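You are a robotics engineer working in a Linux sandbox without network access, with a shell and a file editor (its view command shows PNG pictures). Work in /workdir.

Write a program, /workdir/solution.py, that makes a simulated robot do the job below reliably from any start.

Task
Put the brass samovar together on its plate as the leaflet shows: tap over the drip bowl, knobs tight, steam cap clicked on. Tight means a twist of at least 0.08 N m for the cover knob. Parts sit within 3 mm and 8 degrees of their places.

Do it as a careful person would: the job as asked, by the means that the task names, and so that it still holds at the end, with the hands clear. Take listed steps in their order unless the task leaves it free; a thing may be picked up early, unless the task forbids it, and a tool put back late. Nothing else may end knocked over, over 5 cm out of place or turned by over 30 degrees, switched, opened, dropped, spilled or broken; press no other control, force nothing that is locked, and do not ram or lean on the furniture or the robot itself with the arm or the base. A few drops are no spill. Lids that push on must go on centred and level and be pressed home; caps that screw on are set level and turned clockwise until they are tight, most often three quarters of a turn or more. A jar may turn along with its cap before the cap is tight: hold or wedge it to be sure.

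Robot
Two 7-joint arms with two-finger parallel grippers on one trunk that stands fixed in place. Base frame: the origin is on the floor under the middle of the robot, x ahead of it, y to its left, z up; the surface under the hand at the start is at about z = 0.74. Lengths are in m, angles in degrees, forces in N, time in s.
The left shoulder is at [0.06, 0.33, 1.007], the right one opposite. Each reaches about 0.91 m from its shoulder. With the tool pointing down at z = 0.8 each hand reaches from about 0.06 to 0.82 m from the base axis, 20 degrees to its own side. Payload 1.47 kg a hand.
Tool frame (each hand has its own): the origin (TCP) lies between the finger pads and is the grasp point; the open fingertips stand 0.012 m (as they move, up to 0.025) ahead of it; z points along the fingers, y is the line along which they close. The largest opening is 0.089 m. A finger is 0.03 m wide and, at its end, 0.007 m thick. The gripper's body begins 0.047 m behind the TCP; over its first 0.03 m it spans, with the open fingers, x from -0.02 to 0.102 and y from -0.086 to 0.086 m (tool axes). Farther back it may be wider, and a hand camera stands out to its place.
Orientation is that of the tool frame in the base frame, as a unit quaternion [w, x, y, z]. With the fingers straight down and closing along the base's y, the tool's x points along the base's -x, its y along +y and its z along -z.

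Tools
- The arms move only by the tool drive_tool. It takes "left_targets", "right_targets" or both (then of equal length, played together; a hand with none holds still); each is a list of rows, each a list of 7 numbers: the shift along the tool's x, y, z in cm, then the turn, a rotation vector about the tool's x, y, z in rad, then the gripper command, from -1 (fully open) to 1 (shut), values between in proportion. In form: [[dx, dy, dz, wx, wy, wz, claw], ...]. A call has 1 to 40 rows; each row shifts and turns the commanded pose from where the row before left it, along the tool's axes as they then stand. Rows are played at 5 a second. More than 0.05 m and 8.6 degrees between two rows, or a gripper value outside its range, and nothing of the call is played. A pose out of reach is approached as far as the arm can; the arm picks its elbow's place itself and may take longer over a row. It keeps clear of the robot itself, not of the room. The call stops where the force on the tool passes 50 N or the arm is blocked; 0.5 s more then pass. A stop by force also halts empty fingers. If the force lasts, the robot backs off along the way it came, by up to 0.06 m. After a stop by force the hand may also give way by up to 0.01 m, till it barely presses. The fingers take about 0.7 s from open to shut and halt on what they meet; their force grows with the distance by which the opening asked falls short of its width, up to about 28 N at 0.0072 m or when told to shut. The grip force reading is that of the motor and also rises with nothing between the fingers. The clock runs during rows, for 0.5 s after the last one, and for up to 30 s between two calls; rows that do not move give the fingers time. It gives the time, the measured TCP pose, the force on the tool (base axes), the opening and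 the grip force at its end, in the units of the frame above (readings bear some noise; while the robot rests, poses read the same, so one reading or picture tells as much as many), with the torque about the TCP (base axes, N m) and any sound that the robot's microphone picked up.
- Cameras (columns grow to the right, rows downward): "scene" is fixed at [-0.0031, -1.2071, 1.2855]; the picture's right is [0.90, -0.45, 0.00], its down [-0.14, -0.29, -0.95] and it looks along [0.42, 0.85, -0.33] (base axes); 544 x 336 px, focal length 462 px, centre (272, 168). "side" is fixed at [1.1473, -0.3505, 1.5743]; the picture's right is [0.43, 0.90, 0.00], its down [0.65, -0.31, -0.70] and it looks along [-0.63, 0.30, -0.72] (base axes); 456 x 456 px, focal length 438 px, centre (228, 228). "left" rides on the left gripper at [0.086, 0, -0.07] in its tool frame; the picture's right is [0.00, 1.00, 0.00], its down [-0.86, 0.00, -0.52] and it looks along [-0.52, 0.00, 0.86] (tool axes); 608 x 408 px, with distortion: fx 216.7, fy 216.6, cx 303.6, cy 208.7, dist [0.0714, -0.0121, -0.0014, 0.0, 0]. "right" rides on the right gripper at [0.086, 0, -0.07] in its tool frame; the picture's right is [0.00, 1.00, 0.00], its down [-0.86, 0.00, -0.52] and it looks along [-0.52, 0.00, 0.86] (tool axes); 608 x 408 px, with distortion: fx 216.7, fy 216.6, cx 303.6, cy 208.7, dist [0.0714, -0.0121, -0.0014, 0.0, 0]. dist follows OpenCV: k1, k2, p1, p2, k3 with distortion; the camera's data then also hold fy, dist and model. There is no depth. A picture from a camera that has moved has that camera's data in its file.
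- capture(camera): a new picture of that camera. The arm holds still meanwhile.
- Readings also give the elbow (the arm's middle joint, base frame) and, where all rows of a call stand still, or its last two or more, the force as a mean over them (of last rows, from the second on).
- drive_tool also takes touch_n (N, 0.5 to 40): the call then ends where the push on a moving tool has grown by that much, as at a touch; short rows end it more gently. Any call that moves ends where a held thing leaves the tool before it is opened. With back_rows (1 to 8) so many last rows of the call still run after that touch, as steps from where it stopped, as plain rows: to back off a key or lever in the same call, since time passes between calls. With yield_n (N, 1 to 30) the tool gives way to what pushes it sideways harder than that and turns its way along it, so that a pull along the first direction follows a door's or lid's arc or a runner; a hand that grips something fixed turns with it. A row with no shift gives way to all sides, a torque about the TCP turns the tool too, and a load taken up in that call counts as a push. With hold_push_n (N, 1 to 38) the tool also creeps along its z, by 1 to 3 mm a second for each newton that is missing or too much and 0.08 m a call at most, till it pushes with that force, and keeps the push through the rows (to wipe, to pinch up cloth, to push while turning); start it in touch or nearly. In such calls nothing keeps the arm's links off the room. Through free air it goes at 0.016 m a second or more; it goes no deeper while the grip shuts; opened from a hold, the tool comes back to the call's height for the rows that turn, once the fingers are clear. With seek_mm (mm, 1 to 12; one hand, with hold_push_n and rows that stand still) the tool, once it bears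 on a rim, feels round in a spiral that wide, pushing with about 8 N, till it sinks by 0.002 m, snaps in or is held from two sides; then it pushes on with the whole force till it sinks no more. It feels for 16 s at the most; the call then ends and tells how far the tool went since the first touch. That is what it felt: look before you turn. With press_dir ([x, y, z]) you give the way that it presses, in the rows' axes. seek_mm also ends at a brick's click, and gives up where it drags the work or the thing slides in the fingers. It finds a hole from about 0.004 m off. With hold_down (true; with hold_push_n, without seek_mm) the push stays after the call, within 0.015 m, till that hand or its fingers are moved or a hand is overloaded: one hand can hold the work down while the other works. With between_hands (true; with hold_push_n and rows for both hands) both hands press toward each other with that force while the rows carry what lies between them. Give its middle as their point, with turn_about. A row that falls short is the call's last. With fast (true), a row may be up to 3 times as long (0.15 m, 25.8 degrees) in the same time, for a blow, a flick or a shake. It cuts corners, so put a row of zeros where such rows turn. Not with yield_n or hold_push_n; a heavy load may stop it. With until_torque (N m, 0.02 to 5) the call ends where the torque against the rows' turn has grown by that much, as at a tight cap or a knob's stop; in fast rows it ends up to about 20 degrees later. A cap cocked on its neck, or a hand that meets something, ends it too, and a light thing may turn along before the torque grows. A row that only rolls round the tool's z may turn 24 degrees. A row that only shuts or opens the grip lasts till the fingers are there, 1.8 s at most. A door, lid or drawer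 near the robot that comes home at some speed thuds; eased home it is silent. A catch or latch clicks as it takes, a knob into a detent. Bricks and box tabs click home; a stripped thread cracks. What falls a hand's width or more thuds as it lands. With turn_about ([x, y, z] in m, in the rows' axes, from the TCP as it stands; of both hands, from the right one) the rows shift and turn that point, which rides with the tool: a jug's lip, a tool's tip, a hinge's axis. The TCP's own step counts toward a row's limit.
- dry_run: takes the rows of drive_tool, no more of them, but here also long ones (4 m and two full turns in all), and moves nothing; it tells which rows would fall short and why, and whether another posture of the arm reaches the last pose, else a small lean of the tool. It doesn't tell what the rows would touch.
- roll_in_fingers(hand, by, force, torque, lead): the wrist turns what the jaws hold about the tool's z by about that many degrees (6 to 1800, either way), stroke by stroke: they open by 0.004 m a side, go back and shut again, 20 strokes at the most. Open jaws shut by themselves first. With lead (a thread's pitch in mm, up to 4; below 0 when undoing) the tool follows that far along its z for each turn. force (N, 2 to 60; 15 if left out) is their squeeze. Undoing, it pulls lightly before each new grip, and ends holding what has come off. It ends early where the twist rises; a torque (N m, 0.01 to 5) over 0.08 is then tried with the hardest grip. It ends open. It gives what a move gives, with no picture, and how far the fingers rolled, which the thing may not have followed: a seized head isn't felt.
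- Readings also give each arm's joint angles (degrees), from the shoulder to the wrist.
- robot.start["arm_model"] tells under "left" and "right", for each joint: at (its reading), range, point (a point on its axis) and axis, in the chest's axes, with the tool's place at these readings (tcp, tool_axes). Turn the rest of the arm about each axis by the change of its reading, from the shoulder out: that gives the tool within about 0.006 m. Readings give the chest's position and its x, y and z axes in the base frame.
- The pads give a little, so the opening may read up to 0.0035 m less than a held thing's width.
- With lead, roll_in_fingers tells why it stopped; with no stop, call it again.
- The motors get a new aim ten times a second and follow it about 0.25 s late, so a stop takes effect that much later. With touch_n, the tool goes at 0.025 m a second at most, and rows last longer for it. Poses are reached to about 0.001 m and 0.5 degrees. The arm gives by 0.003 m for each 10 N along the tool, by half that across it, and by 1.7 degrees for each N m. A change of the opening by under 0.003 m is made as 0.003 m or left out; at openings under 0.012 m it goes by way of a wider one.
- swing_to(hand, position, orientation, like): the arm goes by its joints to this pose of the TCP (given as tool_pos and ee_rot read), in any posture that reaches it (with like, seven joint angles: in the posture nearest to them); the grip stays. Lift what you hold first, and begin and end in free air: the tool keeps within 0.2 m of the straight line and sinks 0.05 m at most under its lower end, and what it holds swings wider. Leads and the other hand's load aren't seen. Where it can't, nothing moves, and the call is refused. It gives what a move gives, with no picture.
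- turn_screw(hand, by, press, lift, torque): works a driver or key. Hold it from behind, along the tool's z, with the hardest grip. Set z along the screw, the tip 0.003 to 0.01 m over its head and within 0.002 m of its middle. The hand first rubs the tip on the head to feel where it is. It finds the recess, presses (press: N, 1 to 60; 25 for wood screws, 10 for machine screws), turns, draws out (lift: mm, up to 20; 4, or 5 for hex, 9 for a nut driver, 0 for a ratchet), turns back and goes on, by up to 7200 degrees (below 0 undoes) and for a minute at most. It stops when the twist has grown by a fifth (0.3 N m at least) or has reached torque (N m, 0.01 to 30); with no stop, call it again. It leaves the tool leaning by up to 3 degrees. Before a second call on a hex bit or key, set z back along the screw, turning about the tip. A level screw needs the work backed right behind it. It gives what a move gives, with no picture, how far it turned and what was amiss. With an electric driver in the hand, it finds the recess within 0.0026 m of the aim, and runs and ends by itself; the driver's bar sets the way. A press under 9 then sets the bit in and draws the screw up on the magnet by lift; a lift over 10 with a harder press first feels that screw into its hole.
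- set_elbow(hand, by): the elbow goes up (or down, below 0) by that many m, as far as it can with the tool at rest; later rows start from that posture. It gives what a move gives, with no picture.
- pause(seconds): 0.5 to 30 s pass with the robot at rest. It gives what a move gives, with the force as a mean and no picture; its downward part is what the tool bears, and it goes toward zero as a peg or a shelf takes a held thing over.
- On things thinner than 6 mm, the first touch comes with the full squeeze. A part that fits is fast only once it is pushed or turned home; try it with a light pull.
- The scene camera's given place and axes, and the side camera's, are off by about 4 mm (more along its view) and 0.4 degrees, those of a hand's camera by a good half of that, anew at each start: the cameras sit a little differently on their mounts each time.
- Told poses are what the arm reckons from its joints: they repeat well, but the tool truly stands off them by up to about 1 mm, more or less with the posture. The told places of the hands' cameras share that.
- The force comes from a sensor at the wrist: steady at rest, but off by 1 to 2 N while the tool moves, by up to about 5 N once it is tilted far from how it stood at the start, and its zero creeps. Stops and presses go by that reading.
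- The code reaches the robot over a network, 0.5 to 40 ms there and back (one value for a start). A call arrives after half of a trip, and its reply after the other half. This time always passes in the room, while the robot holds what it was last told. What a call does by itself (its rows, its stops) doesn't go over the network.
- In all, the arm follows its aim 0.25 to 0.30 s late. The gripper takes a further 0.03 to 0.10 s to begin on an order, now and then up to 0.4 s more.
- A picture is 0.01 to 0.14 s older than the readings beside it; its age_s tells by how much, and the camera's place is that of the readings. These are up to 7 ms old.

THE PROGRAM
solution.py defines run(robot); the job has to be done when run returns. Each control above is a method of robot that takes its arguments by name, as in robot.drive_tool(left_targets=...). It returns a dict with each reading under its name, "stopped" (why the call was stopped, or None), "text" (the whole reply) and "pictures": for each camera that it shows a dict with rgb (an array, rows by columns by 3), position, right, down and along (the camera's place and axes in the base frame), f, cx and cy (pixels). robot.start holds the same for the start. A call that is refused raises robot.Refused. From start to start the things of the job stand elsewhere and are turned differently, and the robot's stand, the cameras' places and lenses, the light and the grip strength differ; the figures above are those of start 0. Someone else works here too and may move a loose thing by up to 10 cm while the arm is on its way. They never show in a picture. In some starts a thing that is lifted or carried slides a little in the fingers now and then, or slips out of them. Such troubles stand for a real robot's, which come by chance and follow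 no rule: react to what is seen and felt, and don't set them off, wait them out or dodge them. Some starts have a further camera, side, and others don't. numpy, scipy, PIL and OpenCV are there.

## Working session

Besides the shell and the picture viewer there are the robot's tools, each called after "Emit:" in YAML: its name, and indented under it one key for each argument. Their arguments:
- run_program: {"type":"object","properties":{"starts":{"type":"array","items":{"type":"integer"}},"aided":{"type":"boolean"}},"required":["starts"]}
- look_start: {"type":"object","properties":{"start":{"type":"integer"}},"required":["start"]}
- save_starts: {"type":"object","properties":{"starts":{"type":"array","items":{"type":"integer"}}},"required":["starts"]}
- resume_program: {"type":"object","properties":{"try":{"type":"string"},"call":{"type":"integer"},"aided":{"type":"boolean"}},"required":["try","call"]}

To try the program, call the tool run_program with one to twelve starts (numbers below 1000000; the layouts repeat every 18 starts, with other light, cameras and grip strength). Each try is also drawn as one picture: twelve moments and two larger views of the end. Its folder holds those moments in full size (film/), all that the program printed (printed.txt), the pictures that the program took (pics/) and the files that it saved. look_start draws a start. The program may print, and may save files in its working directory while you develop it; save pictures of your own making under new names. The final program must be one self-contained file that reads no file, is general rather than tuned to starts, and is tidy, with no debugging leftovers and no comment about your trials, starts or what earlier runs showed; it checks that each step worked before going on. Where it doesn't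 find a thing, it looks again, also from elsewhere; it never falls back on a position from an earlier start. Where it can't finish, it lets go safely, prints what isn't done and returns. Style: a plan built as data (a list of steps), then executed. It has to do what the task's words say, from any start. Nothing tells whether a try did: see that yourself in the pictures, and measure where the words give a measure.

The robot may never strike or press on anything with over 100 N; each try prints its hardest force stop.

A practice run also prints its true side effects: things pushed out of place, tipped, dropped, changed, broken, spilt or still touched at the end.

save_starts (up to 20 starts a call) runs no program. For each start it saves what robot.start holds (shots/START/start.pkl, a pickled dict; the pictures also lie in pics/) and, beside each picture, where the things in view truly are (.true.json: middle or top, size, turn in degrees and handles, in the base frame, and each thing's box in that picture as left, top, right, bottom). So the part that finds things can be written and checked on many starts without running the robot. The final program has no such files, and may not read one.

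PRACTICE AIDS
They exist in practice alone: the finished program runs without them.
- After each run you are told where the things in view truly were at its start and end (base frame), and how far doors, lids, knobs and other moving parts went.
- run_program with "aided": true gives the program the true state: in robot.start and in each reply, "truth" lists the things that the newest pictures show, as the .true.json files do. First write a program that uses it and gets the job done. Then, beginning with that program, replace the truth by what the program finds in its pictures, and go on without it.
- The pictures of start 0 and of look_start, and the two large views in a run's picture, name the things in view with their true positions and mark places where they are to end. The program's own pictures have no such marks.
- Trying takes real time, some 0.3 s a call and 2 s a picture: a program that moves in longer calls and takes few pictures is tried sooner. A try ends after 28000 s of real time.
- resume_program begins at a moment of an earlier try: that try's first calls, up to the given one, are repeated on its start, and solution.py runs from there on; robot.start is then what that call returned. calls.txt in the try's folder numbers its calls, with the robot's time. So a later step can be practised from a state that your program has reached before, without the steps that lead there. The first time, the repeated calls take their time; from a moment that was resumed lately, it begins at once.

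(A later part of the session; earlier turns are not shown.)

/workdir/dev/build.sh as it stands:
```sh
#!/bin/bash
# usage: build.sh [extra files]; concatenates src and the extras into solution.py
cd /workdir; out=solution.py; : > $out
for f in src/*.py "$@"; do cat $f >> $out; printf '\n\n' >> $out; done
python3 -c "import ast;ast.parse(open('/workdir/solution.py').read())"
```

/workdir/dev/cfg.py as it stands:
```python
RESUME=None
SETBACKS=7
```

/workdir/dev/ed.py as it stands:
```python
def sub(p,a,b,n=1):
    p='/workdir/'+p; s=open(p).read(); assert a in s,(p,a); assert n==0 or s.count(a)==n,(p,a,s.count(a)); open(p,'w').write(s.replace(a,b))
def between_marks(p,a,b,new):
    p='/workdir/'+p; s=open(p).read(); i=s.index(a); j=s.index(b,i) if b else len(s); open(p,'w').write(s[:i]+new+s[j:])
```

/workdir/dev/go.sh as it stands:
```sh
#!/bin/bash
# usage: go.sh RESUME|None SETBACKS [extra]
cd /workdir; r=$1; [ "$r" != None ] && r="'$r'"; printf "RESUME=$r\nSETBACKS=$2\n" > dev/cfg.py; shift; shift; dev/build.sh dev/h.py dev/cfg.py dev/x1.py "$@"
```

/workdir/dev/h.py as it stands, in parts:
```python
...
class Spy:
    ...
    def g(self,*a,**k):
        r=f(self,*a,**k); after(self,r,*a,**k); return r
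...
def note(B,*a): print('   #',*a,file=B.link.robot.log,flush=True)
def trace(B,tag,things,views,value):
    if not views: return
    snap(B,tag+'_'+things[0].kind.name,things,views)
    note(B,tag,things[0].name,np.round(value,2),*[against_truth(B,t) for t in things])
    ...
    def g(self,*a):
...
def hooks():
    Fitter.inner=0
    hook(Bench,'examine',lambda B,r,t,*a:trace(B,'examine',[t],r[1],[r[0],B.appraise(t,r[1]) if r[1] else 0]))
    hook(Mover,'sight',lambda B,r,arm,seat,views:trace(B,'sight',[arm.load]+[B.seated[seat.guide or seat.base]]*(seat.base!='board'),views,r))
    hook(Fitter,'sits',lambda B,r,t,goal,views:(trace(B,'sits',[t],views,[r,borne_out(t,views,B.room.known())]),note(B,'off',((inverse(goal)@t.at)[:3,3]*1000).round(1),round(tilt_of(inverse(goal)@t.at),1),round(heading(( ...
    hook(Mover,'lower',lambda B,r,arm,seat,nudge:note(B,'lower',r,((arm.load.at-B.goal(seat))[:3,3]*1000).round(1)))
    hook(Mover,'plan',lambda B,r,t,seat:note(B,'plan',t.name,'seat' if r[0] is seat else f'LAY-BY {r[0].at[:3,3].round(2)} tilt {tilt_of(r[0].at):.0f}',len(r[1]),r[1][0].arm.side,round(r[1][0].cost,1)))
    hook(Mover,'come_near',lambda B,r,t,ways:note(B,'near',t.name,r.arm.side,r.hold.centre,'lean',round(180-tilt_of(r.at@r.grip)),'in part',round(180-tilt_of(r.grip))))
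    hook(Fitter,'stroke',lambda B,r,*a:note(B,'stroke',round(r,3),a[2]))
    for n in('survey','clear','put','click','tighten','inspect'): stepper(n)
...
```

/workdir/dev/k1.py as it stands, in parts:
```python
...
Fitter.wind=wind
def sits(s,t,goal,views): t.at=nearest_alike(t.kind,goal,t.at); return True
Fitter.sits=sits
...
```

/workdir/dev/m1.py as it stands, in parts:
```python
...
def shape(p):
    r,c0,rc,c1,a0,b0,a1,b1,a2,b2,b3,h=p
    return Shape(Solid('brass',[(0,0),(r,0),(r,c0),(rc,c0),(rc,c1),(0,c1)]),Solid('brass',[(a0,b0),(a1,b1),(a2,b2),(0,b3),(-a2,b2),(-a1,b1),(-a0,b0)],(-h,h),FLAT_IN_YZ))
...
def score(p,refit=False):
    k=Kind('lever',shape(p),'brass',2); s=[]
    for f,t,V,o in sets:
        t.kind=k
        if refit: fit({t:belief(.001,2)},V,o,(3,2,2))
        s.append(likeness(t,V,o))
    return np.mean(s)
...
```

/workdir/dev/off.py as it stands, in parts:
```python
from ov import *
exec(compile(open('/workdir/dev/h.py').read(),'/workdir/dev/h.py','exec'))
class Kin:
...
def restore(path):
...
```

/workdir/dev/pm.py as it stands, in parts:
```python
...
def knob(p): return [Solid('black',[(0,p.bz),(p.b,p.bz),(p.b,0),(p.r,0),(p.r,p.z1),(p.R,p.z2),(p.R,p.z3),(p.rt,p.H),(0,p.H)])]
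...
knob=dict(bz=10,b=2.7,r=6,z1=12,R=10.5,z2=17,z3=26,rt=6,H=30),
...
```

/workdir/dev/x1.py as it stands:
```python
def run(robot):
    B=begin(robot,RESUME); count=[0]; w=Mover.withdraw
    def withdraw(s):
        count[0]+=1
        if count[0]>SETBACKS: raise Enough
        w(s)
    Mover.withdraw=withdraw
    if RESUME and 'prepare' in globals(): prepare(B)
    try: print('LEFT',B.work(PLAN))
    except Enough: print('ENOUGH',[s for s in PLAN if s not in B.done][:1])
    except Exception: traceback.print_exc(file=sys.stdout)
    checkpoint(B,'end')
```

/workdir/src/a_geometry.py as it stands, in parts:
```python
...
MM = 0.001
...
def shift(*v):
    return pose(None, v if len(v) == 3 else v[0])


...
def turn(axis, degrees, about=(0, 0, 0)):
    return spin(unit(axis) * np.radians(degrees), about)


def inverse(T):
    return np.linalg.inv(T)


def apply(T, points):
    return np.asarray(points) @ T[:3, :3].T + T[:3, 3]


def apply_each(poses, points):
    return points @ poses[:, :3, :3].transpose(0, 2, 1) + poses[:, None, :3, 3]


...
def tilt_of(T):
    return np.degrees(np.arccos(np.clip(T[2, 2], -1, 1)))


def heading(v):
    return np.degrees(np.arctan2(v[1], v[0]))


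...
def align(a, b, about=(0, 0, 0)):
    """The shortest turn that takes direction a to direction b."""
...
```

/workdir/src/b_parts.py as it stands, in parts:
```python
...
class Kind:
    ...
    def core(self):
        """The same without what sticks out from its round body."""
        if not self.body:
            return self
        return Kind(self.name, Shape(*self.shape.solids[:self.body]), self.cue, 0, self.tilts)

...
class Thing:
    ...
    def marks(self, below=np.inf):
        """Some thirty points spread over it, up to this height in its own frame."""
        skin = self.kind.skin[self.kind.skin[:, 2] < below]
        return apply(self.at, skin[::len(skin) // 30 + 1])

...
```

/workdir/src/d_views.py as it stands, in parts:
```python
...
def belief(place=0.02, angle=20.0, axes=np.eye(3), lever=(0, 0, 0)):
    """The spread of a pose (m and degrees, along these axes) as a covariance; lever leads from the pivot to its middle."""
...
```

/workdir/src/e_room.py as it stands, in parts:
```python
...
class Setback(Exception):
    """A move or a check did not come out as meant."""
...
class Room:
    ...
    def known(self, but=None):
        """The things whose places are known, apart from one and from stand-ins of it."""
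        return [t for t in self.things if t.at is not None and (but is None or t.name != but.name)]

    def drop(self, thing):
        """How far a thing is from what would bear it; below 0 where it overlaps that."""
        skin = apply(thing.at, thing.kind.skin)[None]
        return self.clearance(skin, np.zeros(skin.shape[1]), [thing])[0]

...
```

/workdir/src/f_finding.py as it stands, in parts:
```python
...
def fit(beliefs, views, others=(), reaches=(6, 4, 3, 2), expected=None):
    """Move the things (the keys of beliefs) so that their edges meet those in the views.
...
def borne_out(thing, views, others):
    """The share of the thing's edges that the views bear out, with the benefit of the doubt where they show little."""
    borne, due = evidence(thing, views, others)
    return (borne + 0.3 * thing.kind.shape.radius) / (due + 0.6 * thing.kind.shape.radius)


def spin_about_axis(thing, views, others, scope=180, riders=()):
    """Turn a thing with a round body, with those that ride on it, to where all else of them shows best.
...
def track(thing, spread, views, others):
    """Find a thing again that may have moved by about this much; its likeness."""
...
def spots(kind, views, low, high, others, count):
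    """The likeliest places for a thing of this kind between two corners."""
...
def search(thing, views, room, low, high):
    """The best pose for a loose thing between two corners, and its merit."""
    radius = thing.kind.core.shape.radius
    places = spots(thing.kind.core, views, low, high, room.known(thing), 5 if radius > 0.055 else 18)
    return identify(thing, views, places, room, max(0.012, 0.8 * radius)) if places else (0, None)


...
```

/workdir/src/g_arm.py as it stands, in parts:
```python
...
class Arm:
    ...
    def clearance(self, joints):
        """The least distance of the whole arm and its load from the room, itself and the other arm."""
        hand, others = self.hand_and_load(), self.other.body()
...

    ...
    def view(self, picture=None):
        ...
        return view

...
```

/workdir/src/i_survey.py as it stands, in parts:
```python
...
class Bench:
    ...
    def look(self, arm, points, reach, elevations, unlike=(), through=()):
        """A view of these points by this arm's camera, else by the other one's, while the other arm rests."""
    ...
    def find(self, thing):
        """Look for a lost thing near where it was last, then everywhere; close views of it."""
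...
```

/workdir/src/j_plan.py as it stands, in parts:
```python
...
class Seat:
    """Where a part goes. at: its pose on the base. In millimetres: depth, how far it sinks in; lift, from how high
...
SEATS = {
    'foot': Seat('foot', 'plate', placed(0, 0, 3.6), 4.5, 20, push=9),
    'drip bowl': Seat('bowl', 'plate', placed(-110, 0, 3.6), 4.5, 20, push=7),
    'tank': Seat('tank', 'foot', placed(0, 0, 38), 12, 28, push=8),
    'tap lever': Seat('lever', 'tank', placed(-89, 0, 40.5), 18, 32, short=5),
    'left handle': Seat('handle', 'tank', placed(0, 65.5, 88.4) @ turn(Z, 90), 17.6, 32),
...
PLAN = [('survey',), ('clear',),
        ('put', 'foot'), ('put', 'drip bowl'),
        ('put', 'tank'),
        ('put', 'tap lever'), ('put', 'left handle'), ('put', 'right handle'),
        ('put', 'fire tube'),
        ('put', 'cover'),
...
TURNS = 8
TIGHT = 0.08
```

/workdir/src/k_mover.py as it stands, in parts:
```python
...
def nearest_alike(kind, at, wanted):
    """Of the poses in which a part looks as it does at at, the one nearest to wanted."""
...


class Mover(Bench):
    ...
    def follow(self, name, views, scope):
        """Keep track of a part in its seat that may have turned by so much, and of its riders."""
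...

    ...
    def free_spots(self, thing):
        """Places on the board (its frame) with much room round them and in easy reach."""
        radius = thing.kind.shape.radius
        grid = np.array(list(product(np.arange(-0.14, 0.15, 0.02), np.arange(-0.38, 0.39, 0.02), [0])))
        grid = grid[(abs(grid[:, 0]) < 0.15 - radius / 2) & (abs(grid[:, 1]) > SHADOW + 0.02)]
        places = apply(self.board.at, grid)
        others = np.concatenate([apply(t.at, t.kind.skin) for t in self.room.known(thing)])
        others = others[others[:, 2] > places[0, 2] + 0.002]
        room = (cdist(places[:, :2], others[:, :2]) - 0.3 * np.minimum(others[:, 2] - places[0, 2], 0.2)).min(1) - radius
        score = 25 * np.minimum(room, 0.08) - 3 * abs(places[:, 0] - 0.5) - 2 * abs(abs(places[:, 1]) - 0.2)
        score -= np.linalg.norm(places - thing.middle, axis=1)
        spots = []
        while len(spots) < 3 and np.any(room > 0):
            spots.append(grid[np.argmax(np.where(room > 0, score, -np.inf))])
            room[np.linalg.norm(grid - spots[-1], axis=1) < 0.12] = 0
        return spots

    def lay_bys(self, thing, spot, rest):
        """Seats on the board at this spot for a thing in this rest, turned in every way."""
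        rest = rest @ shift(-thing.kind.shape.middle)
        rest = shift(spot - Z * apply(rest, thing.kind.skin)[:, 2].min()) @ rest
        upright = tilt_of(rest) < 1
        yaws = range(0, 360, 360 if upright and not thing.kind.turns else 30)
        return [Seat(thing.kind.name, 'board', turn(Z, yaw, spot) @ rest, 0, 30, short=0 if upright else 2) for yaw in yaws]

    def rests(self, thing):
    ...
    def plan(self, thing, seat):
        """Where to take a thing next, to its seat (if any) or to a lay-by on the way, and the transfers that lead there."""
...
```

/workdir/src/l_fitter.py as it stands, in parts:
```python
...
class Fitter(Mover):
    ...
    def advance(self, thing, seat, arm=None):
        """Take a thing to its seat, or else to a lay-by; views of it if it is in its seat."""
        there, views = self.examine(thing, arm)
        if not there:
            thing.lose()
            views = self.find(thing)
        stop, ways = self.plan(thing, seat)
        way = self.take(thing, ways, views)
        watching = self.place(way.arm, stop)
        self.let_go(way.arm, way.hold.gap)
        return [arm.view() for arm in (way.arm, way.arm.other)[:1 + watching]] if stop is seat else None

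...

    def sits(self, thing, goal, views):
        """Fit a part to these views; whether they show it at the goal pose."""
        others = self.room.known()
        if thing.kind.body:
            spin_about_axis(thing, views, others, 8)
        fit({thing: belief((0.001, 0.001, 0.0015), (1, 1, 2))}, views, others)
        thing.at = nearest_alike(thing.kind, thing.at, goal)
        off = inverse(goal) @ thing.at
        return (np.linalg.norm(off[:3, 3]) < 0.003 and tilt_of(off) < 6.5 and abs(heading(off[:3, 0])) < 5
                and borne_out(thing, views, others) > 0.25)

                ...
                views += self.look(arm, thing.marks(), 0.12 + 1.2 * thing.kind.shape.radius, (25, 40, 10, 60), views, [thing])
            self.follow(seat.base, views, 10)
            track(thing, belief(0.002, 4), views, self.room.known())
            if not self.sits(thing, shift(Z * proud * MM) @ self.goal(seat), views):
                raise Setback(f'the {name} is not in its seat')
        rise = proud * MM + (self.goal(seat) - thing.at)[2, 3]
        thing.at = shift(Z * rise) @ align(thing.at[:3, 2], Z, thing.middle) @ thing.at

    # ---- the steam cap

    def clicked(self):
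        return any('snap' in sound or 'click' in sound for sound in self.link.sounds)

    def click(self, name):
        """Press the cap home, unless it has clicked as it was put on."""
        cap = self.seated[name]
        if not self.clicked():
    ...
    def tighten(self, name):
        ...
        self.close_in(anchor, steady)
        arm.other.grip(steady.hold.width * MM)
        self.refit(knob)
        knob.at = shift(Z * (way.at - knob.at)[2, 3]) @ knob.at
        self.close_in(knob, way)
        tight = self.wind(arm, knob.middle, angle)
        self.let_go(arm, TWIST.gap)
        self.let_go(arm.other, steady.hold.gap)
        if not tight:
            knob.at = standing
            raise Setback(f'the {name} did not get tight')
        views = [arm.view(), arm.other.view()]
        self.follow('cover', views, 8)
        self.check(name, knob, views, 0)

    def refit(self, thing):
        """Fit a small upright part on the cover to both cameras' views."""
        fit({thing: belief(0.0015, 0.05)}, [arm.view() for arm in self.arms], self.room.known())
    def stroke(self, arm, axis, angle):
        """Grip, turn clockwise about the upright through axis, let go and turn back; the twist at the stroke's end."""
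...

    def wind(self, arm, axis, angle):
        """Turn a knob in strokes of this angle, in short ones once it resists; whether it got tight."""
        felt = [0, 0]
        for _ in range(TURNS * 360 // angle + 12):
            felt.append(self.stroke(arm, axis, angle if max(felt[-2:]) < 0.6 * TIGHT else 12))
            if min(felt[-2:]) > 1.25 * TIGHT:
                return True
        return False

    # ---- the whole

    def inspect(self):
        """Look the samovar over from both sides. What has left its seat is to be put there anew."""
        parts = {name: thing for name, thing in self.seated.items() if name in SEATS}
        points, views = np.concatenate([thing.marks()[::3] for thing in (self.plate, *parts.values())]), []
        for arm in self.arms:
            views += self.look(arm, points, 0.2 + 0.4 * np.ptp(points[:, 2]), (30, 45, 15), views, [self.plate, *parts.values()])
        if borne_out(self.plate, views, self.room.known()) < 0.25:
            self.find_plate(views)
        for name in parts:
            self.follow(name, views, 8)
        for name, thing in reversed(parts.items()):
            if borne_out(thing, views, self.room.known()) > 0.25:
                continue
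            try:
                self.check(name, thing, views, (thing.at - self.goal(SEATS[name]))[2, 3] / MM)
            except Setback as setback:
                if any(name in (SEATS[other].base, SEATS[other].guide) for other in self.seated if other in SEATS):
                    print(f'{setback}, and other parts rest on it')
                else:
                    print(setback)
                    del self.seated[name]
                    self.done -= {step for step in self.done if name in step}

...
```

```bash
cd /workdir/dev; python3 - <<'E'
from ed import *
p='src/l_fitter.py'
sub(p,'''            views = self.find(thing)
        stop, ways = self.plan(thing, seat)
''','''            views = self.find(thing)
        if seat and self.at_home(thing, seat, seat.proud):
            return views
        stop, ways = self.plan(thing, seat)
''')
between_marks(p,'    def sits(self','    # ---- the steam cap','''    def home(self, thing, seat, proud):
        """Of the poses in the seat and up to proud (mm) above it, the one nearest to the thing."""
        goal = self.goal(seat)
        return shift(Z * np.clip((thing.at - goal)[2, 3], 0, proud * MM)) @ goal

    def at_home(self, thing, seat, proud):
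        """Whether a thing is in its seat; one that goes over a stud cannot stand close beside it."""
        home = self.home(thing, seat, proud)
        off = inverse(home) @ nearest_alike(thing.kind, thing.at, home)
        return (np.hypot(*off[:2, 3]) < (0.005 if seat.proud else 0.003) and abs(off[2, 3]) < 0.003
                and tilt_of(off) < 6.5 and abs(heading(off[:3, 0])) < 5)

    def sits(self, thing, seat, proud, views):
        """Fit a part to these views; whether they show it in its seat."""
        others = self.room.known()
        if thing.kind.body:
            spin_about_axis(thing, views, others, 8)
        fit({thing: belief((0.001, 0.001, 0.0015), (1, 1, 2))}, views, others)
        return self.at_home(thing, seat, proud) and borne_out(thing, views, others) > 0.25

    def check(self, name, thing, views, proud):
        """Make sure that a part is in its seat, with a closer look at it and its base in case of doubt."""
        seat, before = SEATS[name], thing.at
        if not self.sits(thing, seat, proud, views):
            thing.at, views = before, []
            for arm in self.arms:
                views += self.look(arm, thing.marks(), 0.12 + 1.2 * thing.kind.shape.radius, (25, 40, 10, 60), views, [thing])
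            self.follow(seat.base, views, 10)
            track(thing, belief(0.002, 4), views, self.room.known())
            if not self.sits(thing, seat, proud, views):
                raise Setback(f'the {name} is not in its seat')
        home = self.home(thing, seat, proud)
        thing.at = nearest_alike(thing.kind, align(thing.at[:3, 2], Z, thing.middle) @ thing.at, home)
        thing.at = shift(Z * (home - thing.at)[2, 3]) @ thing.at

''')
sub(p,'''        if not tight:
            knob.at = standing
            raise Setback(f'the {name} did not get tight')
        views = [arm.view(), arm.other.view()]
        self.follow('cover', views, 8)
        self.check(name, knob, views, 0)
''','''        views = [arm.view(), arm.other.view()]
        self.follow('cover', views, 8)
        self.check(name, knob, views, 0 if tight else SEATS[name].proud)
        if not tight:
            raise Setback(f'the {name} did not get tight')
''')
between_marks(p,'    def wind(self','    # ---- the whole','''    def wind(self, arm, axis, angle):
        """Turn a knob in strokes of this angle, in short and uneven ones once it resists; whether it got tight."""
        felt, wound = [0], 0
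        while wound < 360 * TURNS:
            sweep = angle if max(felt[-2:]) < 0.6 * TIGHT else 12 + 7 * len(felt) % 30
            felt.append(self.stroke(arm, axis, sweep))
            wound += sweep
            if sum(twist > 1.25 * TIGHT for twist in felt[-5:]) > 1:
                return True
        return False

''')
sub(p,"(thing.at - self.goal(SEATS[name]))[2, 3] / MM)","SEATS[name].proud)")
p='src/k_mover.py'
sub(p,"        radius = thing.kind.shape.radius\n        grid","        radius = thing.kind.core.shape.radius\n        grid")
sub(p,'''        while len(spots) < 3 and np.any(room > 0):
            spots.append(grid[np.argmax(np.where(room > 0, score, -np.inf))])
            room[np.linalg.norm(grid - spots[-1], axis=1) < 0.12] = 0
''','''        score[room < -radius / 3] = -np.inf
        while len(spots) < 3 and score.max() > -np.inf:
            spots.append(grid[score.argmax()])
            score[np.linalg.norm(grid - spots[-1], axis=1) < 0.12] = -np.inf
''')
sub(p,"        spots = []\n        score[room < -radius / 3] = -np.inf\n","        score[room < -radius / 3] = -np.inf\n        spots = []\n")
sub(p,'''"""Seats on the board at this spot for a thing in this rest, turned in every way."""''','''"""Seats on the board at this spot for a thing in this rest, turned in every way that leaves it room."""''')
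sub(p,'''        return [Seat(thing.kind.name, 'board', turn(Z, yaw, spot) @ rest, 0, 30, short=0 if upright else 2) for yaw in yaws]
''','''        ats = np.array([turn(Z, yaw, spot) @ rest for yaw in yaws])
        skins = apply_each(shift(Z * 0.008) @ self.board.at @ ats, thing.kind.skin)
        roomy = self.room.clearance(skins, np.zeros(skins.shape[1]), [thing]) > 0.006
        return [Seat(thing.kind.name, 'board', at, 0, 30, short=0 if upright else 2) for at in ats[roomy]]
''')
sub('dev/h.py',"lambda B,r,t,goal,views:(trace(B,'sits',[t],views,[r,borne_out(t,views,B.room.known())]),note(B,'off',((inverse(goal)@t.at)[:3,3]*1000).round(1),round(tilt_of(inverse(goal)@t.at),1),round(heading((inverse(goal)@t.at)[:3,0]),1))))",
 "lambda B,r,t,seat,proud,views:(trace(B,'sits',[t],views,[r,borne_out(t,views,B.room.known())]),off:=inverse(B.goal(seat))@nearest_alike(t.kind,t.at,B.goal(seat)),note(B,'off',(off[:3,3]*1000).round(1),round(tilt_of(off),1),round(heading(off[:3,0]),1))))")
sub('dev/k1.py',"def sits(s,t,goal,views): t.at=nearest_alike(t.kind,goal,t.at); return True","def sits(s,t,seat,proud,views): t.at=nearest_alike(t.kind,s.home(t,seat,proud),t.at); return True")
E
cat > tmp.py <<'E'
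from off import *
for st,name,part in (('031_start35/state_125.pkl','tank','tank 1'),('031_start28/state_166.pkl','right handle','handle 1')):
    B=restore(st); t=[t for t in B.loose if t.name==part][0]
    for k in range(4):
        c=time.process_time(); print(np.round(B.free_spots(t),2).tolist())
        stop,ways=B.plan(t,SEATS[name]); print(st,stop is SEATS[name],B.goal(stop)[:3,3].round(3),round(tilt_of(B.goal(stop))),len(ways),ways[0].arm.side,round(ways[0].cost,1),round(time.process_time()-c))
        if stop is SEATS[name]: break
        t.at=B.goal(stop)
        if part.startswith('handle'):
            bar=apply(t.at,np.array([20.7,0,26.6])*MM); t.at=turn(t.at[:3,1],43-tilt_of(t.at),bar)@t.at; t.at=shift(-Z*B.room.drop(t))@t.at;  t.at=shift(-Z*B.room.drop(t))@t.at; print(tilt_of(t.at))
E
python3 tmp.py
```

```text
[[-0.1, 0.2, 0.0], [-0.02, -0.32, 0.0], [0.1, -0.38, 0.0]]
031_start35/state_125.pkl False [0.555 0.192 0.752] 0 70 left 7.1 11
[[-0.1, 0.2, 0.0], [-0.02, -0.32, 0.0], [0.1, -0.38, 0.0]]
031_start35/state_125.pkl True [ 0.68  -0.023  0.793] 0 475 right 2.3 0
[[-0.08, 0.22, 0.0], [0.02, 0.3, 0.0], [-0.06, -0.32, 0.0]]
031_start28/state_166.pkl False [0.498 0.183 0.76 ] 105 39 left 17.6 33
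166.91551128415406
[[-0.08, 0.22, 0.0], [0.02, 0.3, 0.0], [-0.06, -0.32, 0.0]]
031_start28/state_166.pkl False [0.485 0.202 0.779] 90 17 right 20.8 47
43.00000000499873
[[-0.08, 0.22, 0.0], [0.02, 0.3, 0.0], [-0.06, -0.32, 0.0]]
031_start28/state_166.pkl True [ 0.631 -0.085  0.882] 0 114 left 5.2 0
```

```bash
cd /workdir/dev; cat > tmp.py <<'E'
from off import *
for st in ('190','208','231'):
    B,T,V=restore(f'031_start28/dbg/{st}_examine_handle.pkl'); t=T[0]; name='right handle'
    c=time.process_time()
    stop,ways=B.plan(t,SEATS[name]); g=B.goal(stop); print(st,stop is SEATS[name],g[:3,3].round(3),'theta',round(np.degrees(np.arctan2(-g[2,0],g[2,2]))),len(ways),ways[0].arm.side,ways[0].hold.centre,round(ways[0].cost,1),round(time.process_time()-c))
E
python3 tmp.py; cd /workdir; sed -i 's/^LIMIT=.*/LIMIT=9000/' dev/h.py; dev/go.sh 031_start31/state_484.pkl 2
```

```text
190 False [0.485 0.202 0.779] theta 90 2 right (0, 0, 15) 26.9 45
208 False [0.488 0.194 0.779] theta 90 3 left (0, 0, 15) 25.0 38
231 False [0.485 0.202 0.779] theta 90 12 right (0, 0, 15) 22.6 40
```

Emit:
resume_program:
  try: "031_start31"
  call: 484
  aided: true

```text
start 31: the program ran to its end; ended at 1174 s after 189 calls; force stops 0; side effects: none; picture: runs/032_start31/film.png
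truly, at the start (base frame, m): keyhole plate middle [0.526, -0.077, 0.757], turned -91.0 degrees; samovar foot middle [0.425, 0.085, 0.777], turned -91.0 degrees; drip bowl middle [0.562, 0.126, 0.769], turned 66.0 degrees; samovar tank middle [0.753, 0.082, 0.791], turned 16.0 degrees; tap lever middle [0.57, 0.357, 0.777], turned -64.0 degrees; fire tube middle [0.485, 0.282, 0.822], turned -94.0 degrees; tank cover middle [0.377, -0.249, 0.763], turned -112.0 degrees; side handle middle [0.502, 0.365, 0.75], turned 72.0 degrees; side handle middle [0.467, -0.516, 0.752], turned 55.0 degrees; chimney crown middle [0.561, -0.227, 0.77], turned -91.0 degrees; little teapot middle [0.628, -0.323, 0.786], turned -10.0 degrees; little teapot top middle [0.707, -0.066, 0.762], turned 170.0 degrees; cover knob middle [0.559, -0.438, 0.763], turned 108.0 degrees; cover knob middle [0.656, -0.489, 0.763], turned -46.0 degrees; steam cap middle [0.422, -0.457, 0.76], turned 85.0 degrees; samovar parts board middle [0.523, -0.077, 0.756], turned -91.0 degrees
truly, at the end (base frame, m): keyhole plate middle [0.527, -0.077, 0.757], turned -91.0 degrees; samovar foot middle [0.574, -0.077, 0.781], turned -121.0 degrees; drip bowl middle [0.463, -0.076, 0.773], turned 30.0 degrees; samovar tank middle [0.546, -0.077, 0.857], turned -91.0 degrees; tap lever middle [0.485, -0.076, 0.86], turned -90.0 degrees; fire tube middle [0.574, -0.077, 0.887], turned -20.0 degrees; tank cover middle [0.574, -0.076, 0.925], turned -94.0 degrees; side handle middle [0.572, -0.156, 0.899], turned -91.0 degrees; side handle middle [0.576, 0.002, 0.899], turned 89.0 degrees; chimney crown middle [0.575, -0.077, 0.963], turned -80.0 degrees; little teapot middle [0.575, -0.076, 1.005], turned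 -91.0 degrees; little teapot top middle [0.575, -0.076, 1.047], turned 36.0 degrees; cover knob middle [0.571, -0.123, 0.939], turned -39.0 degrees; cover knob middle [0.577, -0.029, 0.939], turned 119.0 degrees; steam cap middle [0.53, -0.074, 0.935], turned 158.0 degrees; churn crank middle [0.28, 0.576, 1.026], turned to 0.0 degrees (shut 0.0, open 360.0)
truly, parts that move: churn crank turns from 0 (shut) to 360 (open) degrees: 0 at the start, 0 to 0 on the way, 0 at the end
[tighten right knob 484-579 t1026 r608 c9] [put crown 579-605 t1061 r714 c7] [put teapot 605-630 t1101 r802 c11] [put teapot top 630-656 t1141 r887 c6] [inspect  656-672 t1170 r936 c7] LEFT []
== end at call 673 clock 1174.1 real 941
```

```bash
cd /workdir; grep '# stroke' runs/032_start31/log.txt | awk '{printf "%s/%s ",$3,$4} END{print ""}'; cat > dev/x3.py <<'E'
STOP_AFTER=('put','right handle')
PLAN[PLAN.index(STOP_AFTER)+1:]=[]
E
dev/go.sh 031_start28/state_166.pkl 2 dev/x3.py
```

```text
-0.013/105 -0.006/105 -0.002/105 -0.022/105 -0.007/105 0.004/105 -0.005/105 0.009/105 0.01/105 -0.02/105 0.023/105 -0.013/105 -0.002/105 0.007/105 0.01/105 0.005/105 -0.004/105 -0.029/105 -0.018/105 0.04/105 0.086/105 0.051/16 0.147/23 0.135/30 
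```

Emit:
resume_program:
  try: "031_start28"
  call: 166
  aided: true

```text
start 28: the program ran to its end; ended at 459 s after 75 calls; force stops 0; side effects: none; picture: runs/033_start28/film.png
truly, at the start (base frame, m): keyhole plate middle [0.583, -0.02, 0.757], turned -90.0 degrees; samovar foot middle [0.48, 0.14, 0.777], turned -90.0 degrees; drip bowl middle [0.429, 0.244, 0.769], turned -176.0 degrees; samovar tank middle [0.7, 0.235, 0.814], turned -96.0 degrees; tap lever middle [0.513, 0.457, 0.765], turned -21.0 degrees; fire tube middle [0.568, 0.417, 0.822], turned 174.0 degrees; tank cover middle [0.495, -0.205, 0.763], turned -90.0 degrees; side handle middle [0.65, 0.386, 0.766], turned 108.0 degrees; side handle middle [0.586, -0.414, 0.768], turned 127.0 degrees; chimney crown middle [0.62, -0.17, 0.77], turned -90.0 degrees; little teapot middle [0.67, -0.274, 0.786], turned 167.0 degrees; little teapot top middle [0.71, -0.16, 0.767], turned -90.0 degrees; cover knob middle [0.502, -0.437, 0.763], turned 74.0 degrees; cover knob middle [0.66, -0.379, 0.763], turned -47.0 degrees; steam cap middle [0.687, -0.418, 0.76], turned 30.0 degrees; samovar parts board middle [0.58, -0.02, 0.756], turned -90.0 degrees
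truly, at the end (base frame, m): keyhole plate middle [0.583, -0.02, 0.757], turned -90.0 degrees; samovar foot middle [0.631, -0.02, 0.781], turned -120.0 degrees; drip bowl middle [0.52, -0.019, 0.773], turned -146.0 degrees; samovar tank middle [0.603, -0.019, 0.857], turned -90.0 degrees; tap lever middle [0.542, -0.019, 0.86], turned -90.0 degrees; fire tube middle [0.568, 0.417, 0.822], turned 174.0 degrees; tank cover middle [0.495, -0.205, 0.763], turned -90.0 degrees; side handle middle [0.631, -0.098, 0.899], turned -90.0 degrees; side handle middle [0.63, 0.06, 0.899], turned 90.0 degrees; chimney crown middle [0.62, -0.17, 0.77], turned -90.0 degrees; little teapot middle [0.67, -0.274, 0.786], turned 167.0 degrees; little teapot top middle [0.71, -0.16, 0.767], turned -90.0 degrees; cover knob middle [0.502, -0.437, 0.763], turned 74.0 degrees; cover knob middle [0.66, -0.379, 0.763], turned -47.0 degrees; steam cap middle [0.687, -0.418, 0.76], turned 30.0 degrees; churn crank middle [0.33, 0.626, 1.026], turned to 0.0 degrees (shut 0.0, open 360.0)
truly, parts that move: churn crank turns from 0 (shut) to 360 (open) degrees: 0 at the start, 0 to 0 on the way, 0 at the end
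[put right handle 166-238 t452 r323 c97] LEFT []
== end at call 241 clock 458.8 real 333
```

```bash
cd /workdir; grep -e '#' -e '==' runs/033_start28/log.txt | cut -c1-180
```

```text
== put right handle
   # examine handle 1 [1.   0.58] true-mine [-0.3  1.1  0.8] tilt 160/159.8 yaw 198.0/108.2
   # plan handle 1 LAY-BY [-0.08  0.2   0.01] tilt 105 33 left 17.7
   # near handle 1 left (20.7, 0, 26.6) lean 1 in part 160
   # sight handle 1 [0.83 1.  ] true-mine [ 0.2 -0.4 -0.1] tilt 105/104.8 yaw 170.0/80.8
   # lower True [0.  0.5 2.1]
   # examine handle 1 [1.   0.67] true-mine [0.7 0.3 0.7] tilt 160/159.0 yaw 167.0/77.0
   # plan handle 1 LAY-BY [-0.1   0.22  0.03] tilt 90 2 right 27.1
   # near handle 1 right (0, 0, 15) lean 41 in part 160
   # sight handle 1 [0.46 1.  ] true-mine [-0.6 -0.2 -0.7] tilt 89/89.8 yaw 79.0/-60.9
   # lower True [-0.1 -0.5  1.8]
   # examine handle 1 [1.   0.63] true-mine [0.3 0.3 0.4] tilt 43/42.9 yaw 90.0/-0.5
   # plan handle 1 seat 114 left 4.9
   # near handle 1 left (20.7, 0, 26.6) lean 8 in part 35
   # sight handle 1 [0.64 0.52] true-mine [-0.1  0.8  0.9] tilt 0/1.6 yaw 0.0/-89.6 true-mine [ 0.1  0.5 -0.1] tilt 0/0.2 yaw 0.0/-0.4
   # lower True [ 0.1 -0.5 -0.3]
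   # sits handle 1 [1.  0.6] true-mine [ 0.6  1.3 -0.7] tilt 3/0.9 yaw 0.0/-89.8
   # off [1.1 0.1 0.1] 0.8 0.6
== end
```

```bash
cd /workdir; dev/go.sh None 8; (nohup sh -c 'for i in $(seq 1 150); do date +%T | tr "\n" " "; free -m | sed -n 2p; sleep 60; done' > dev/mem.txt 2>&1 &)
```

```text
(no output)
```

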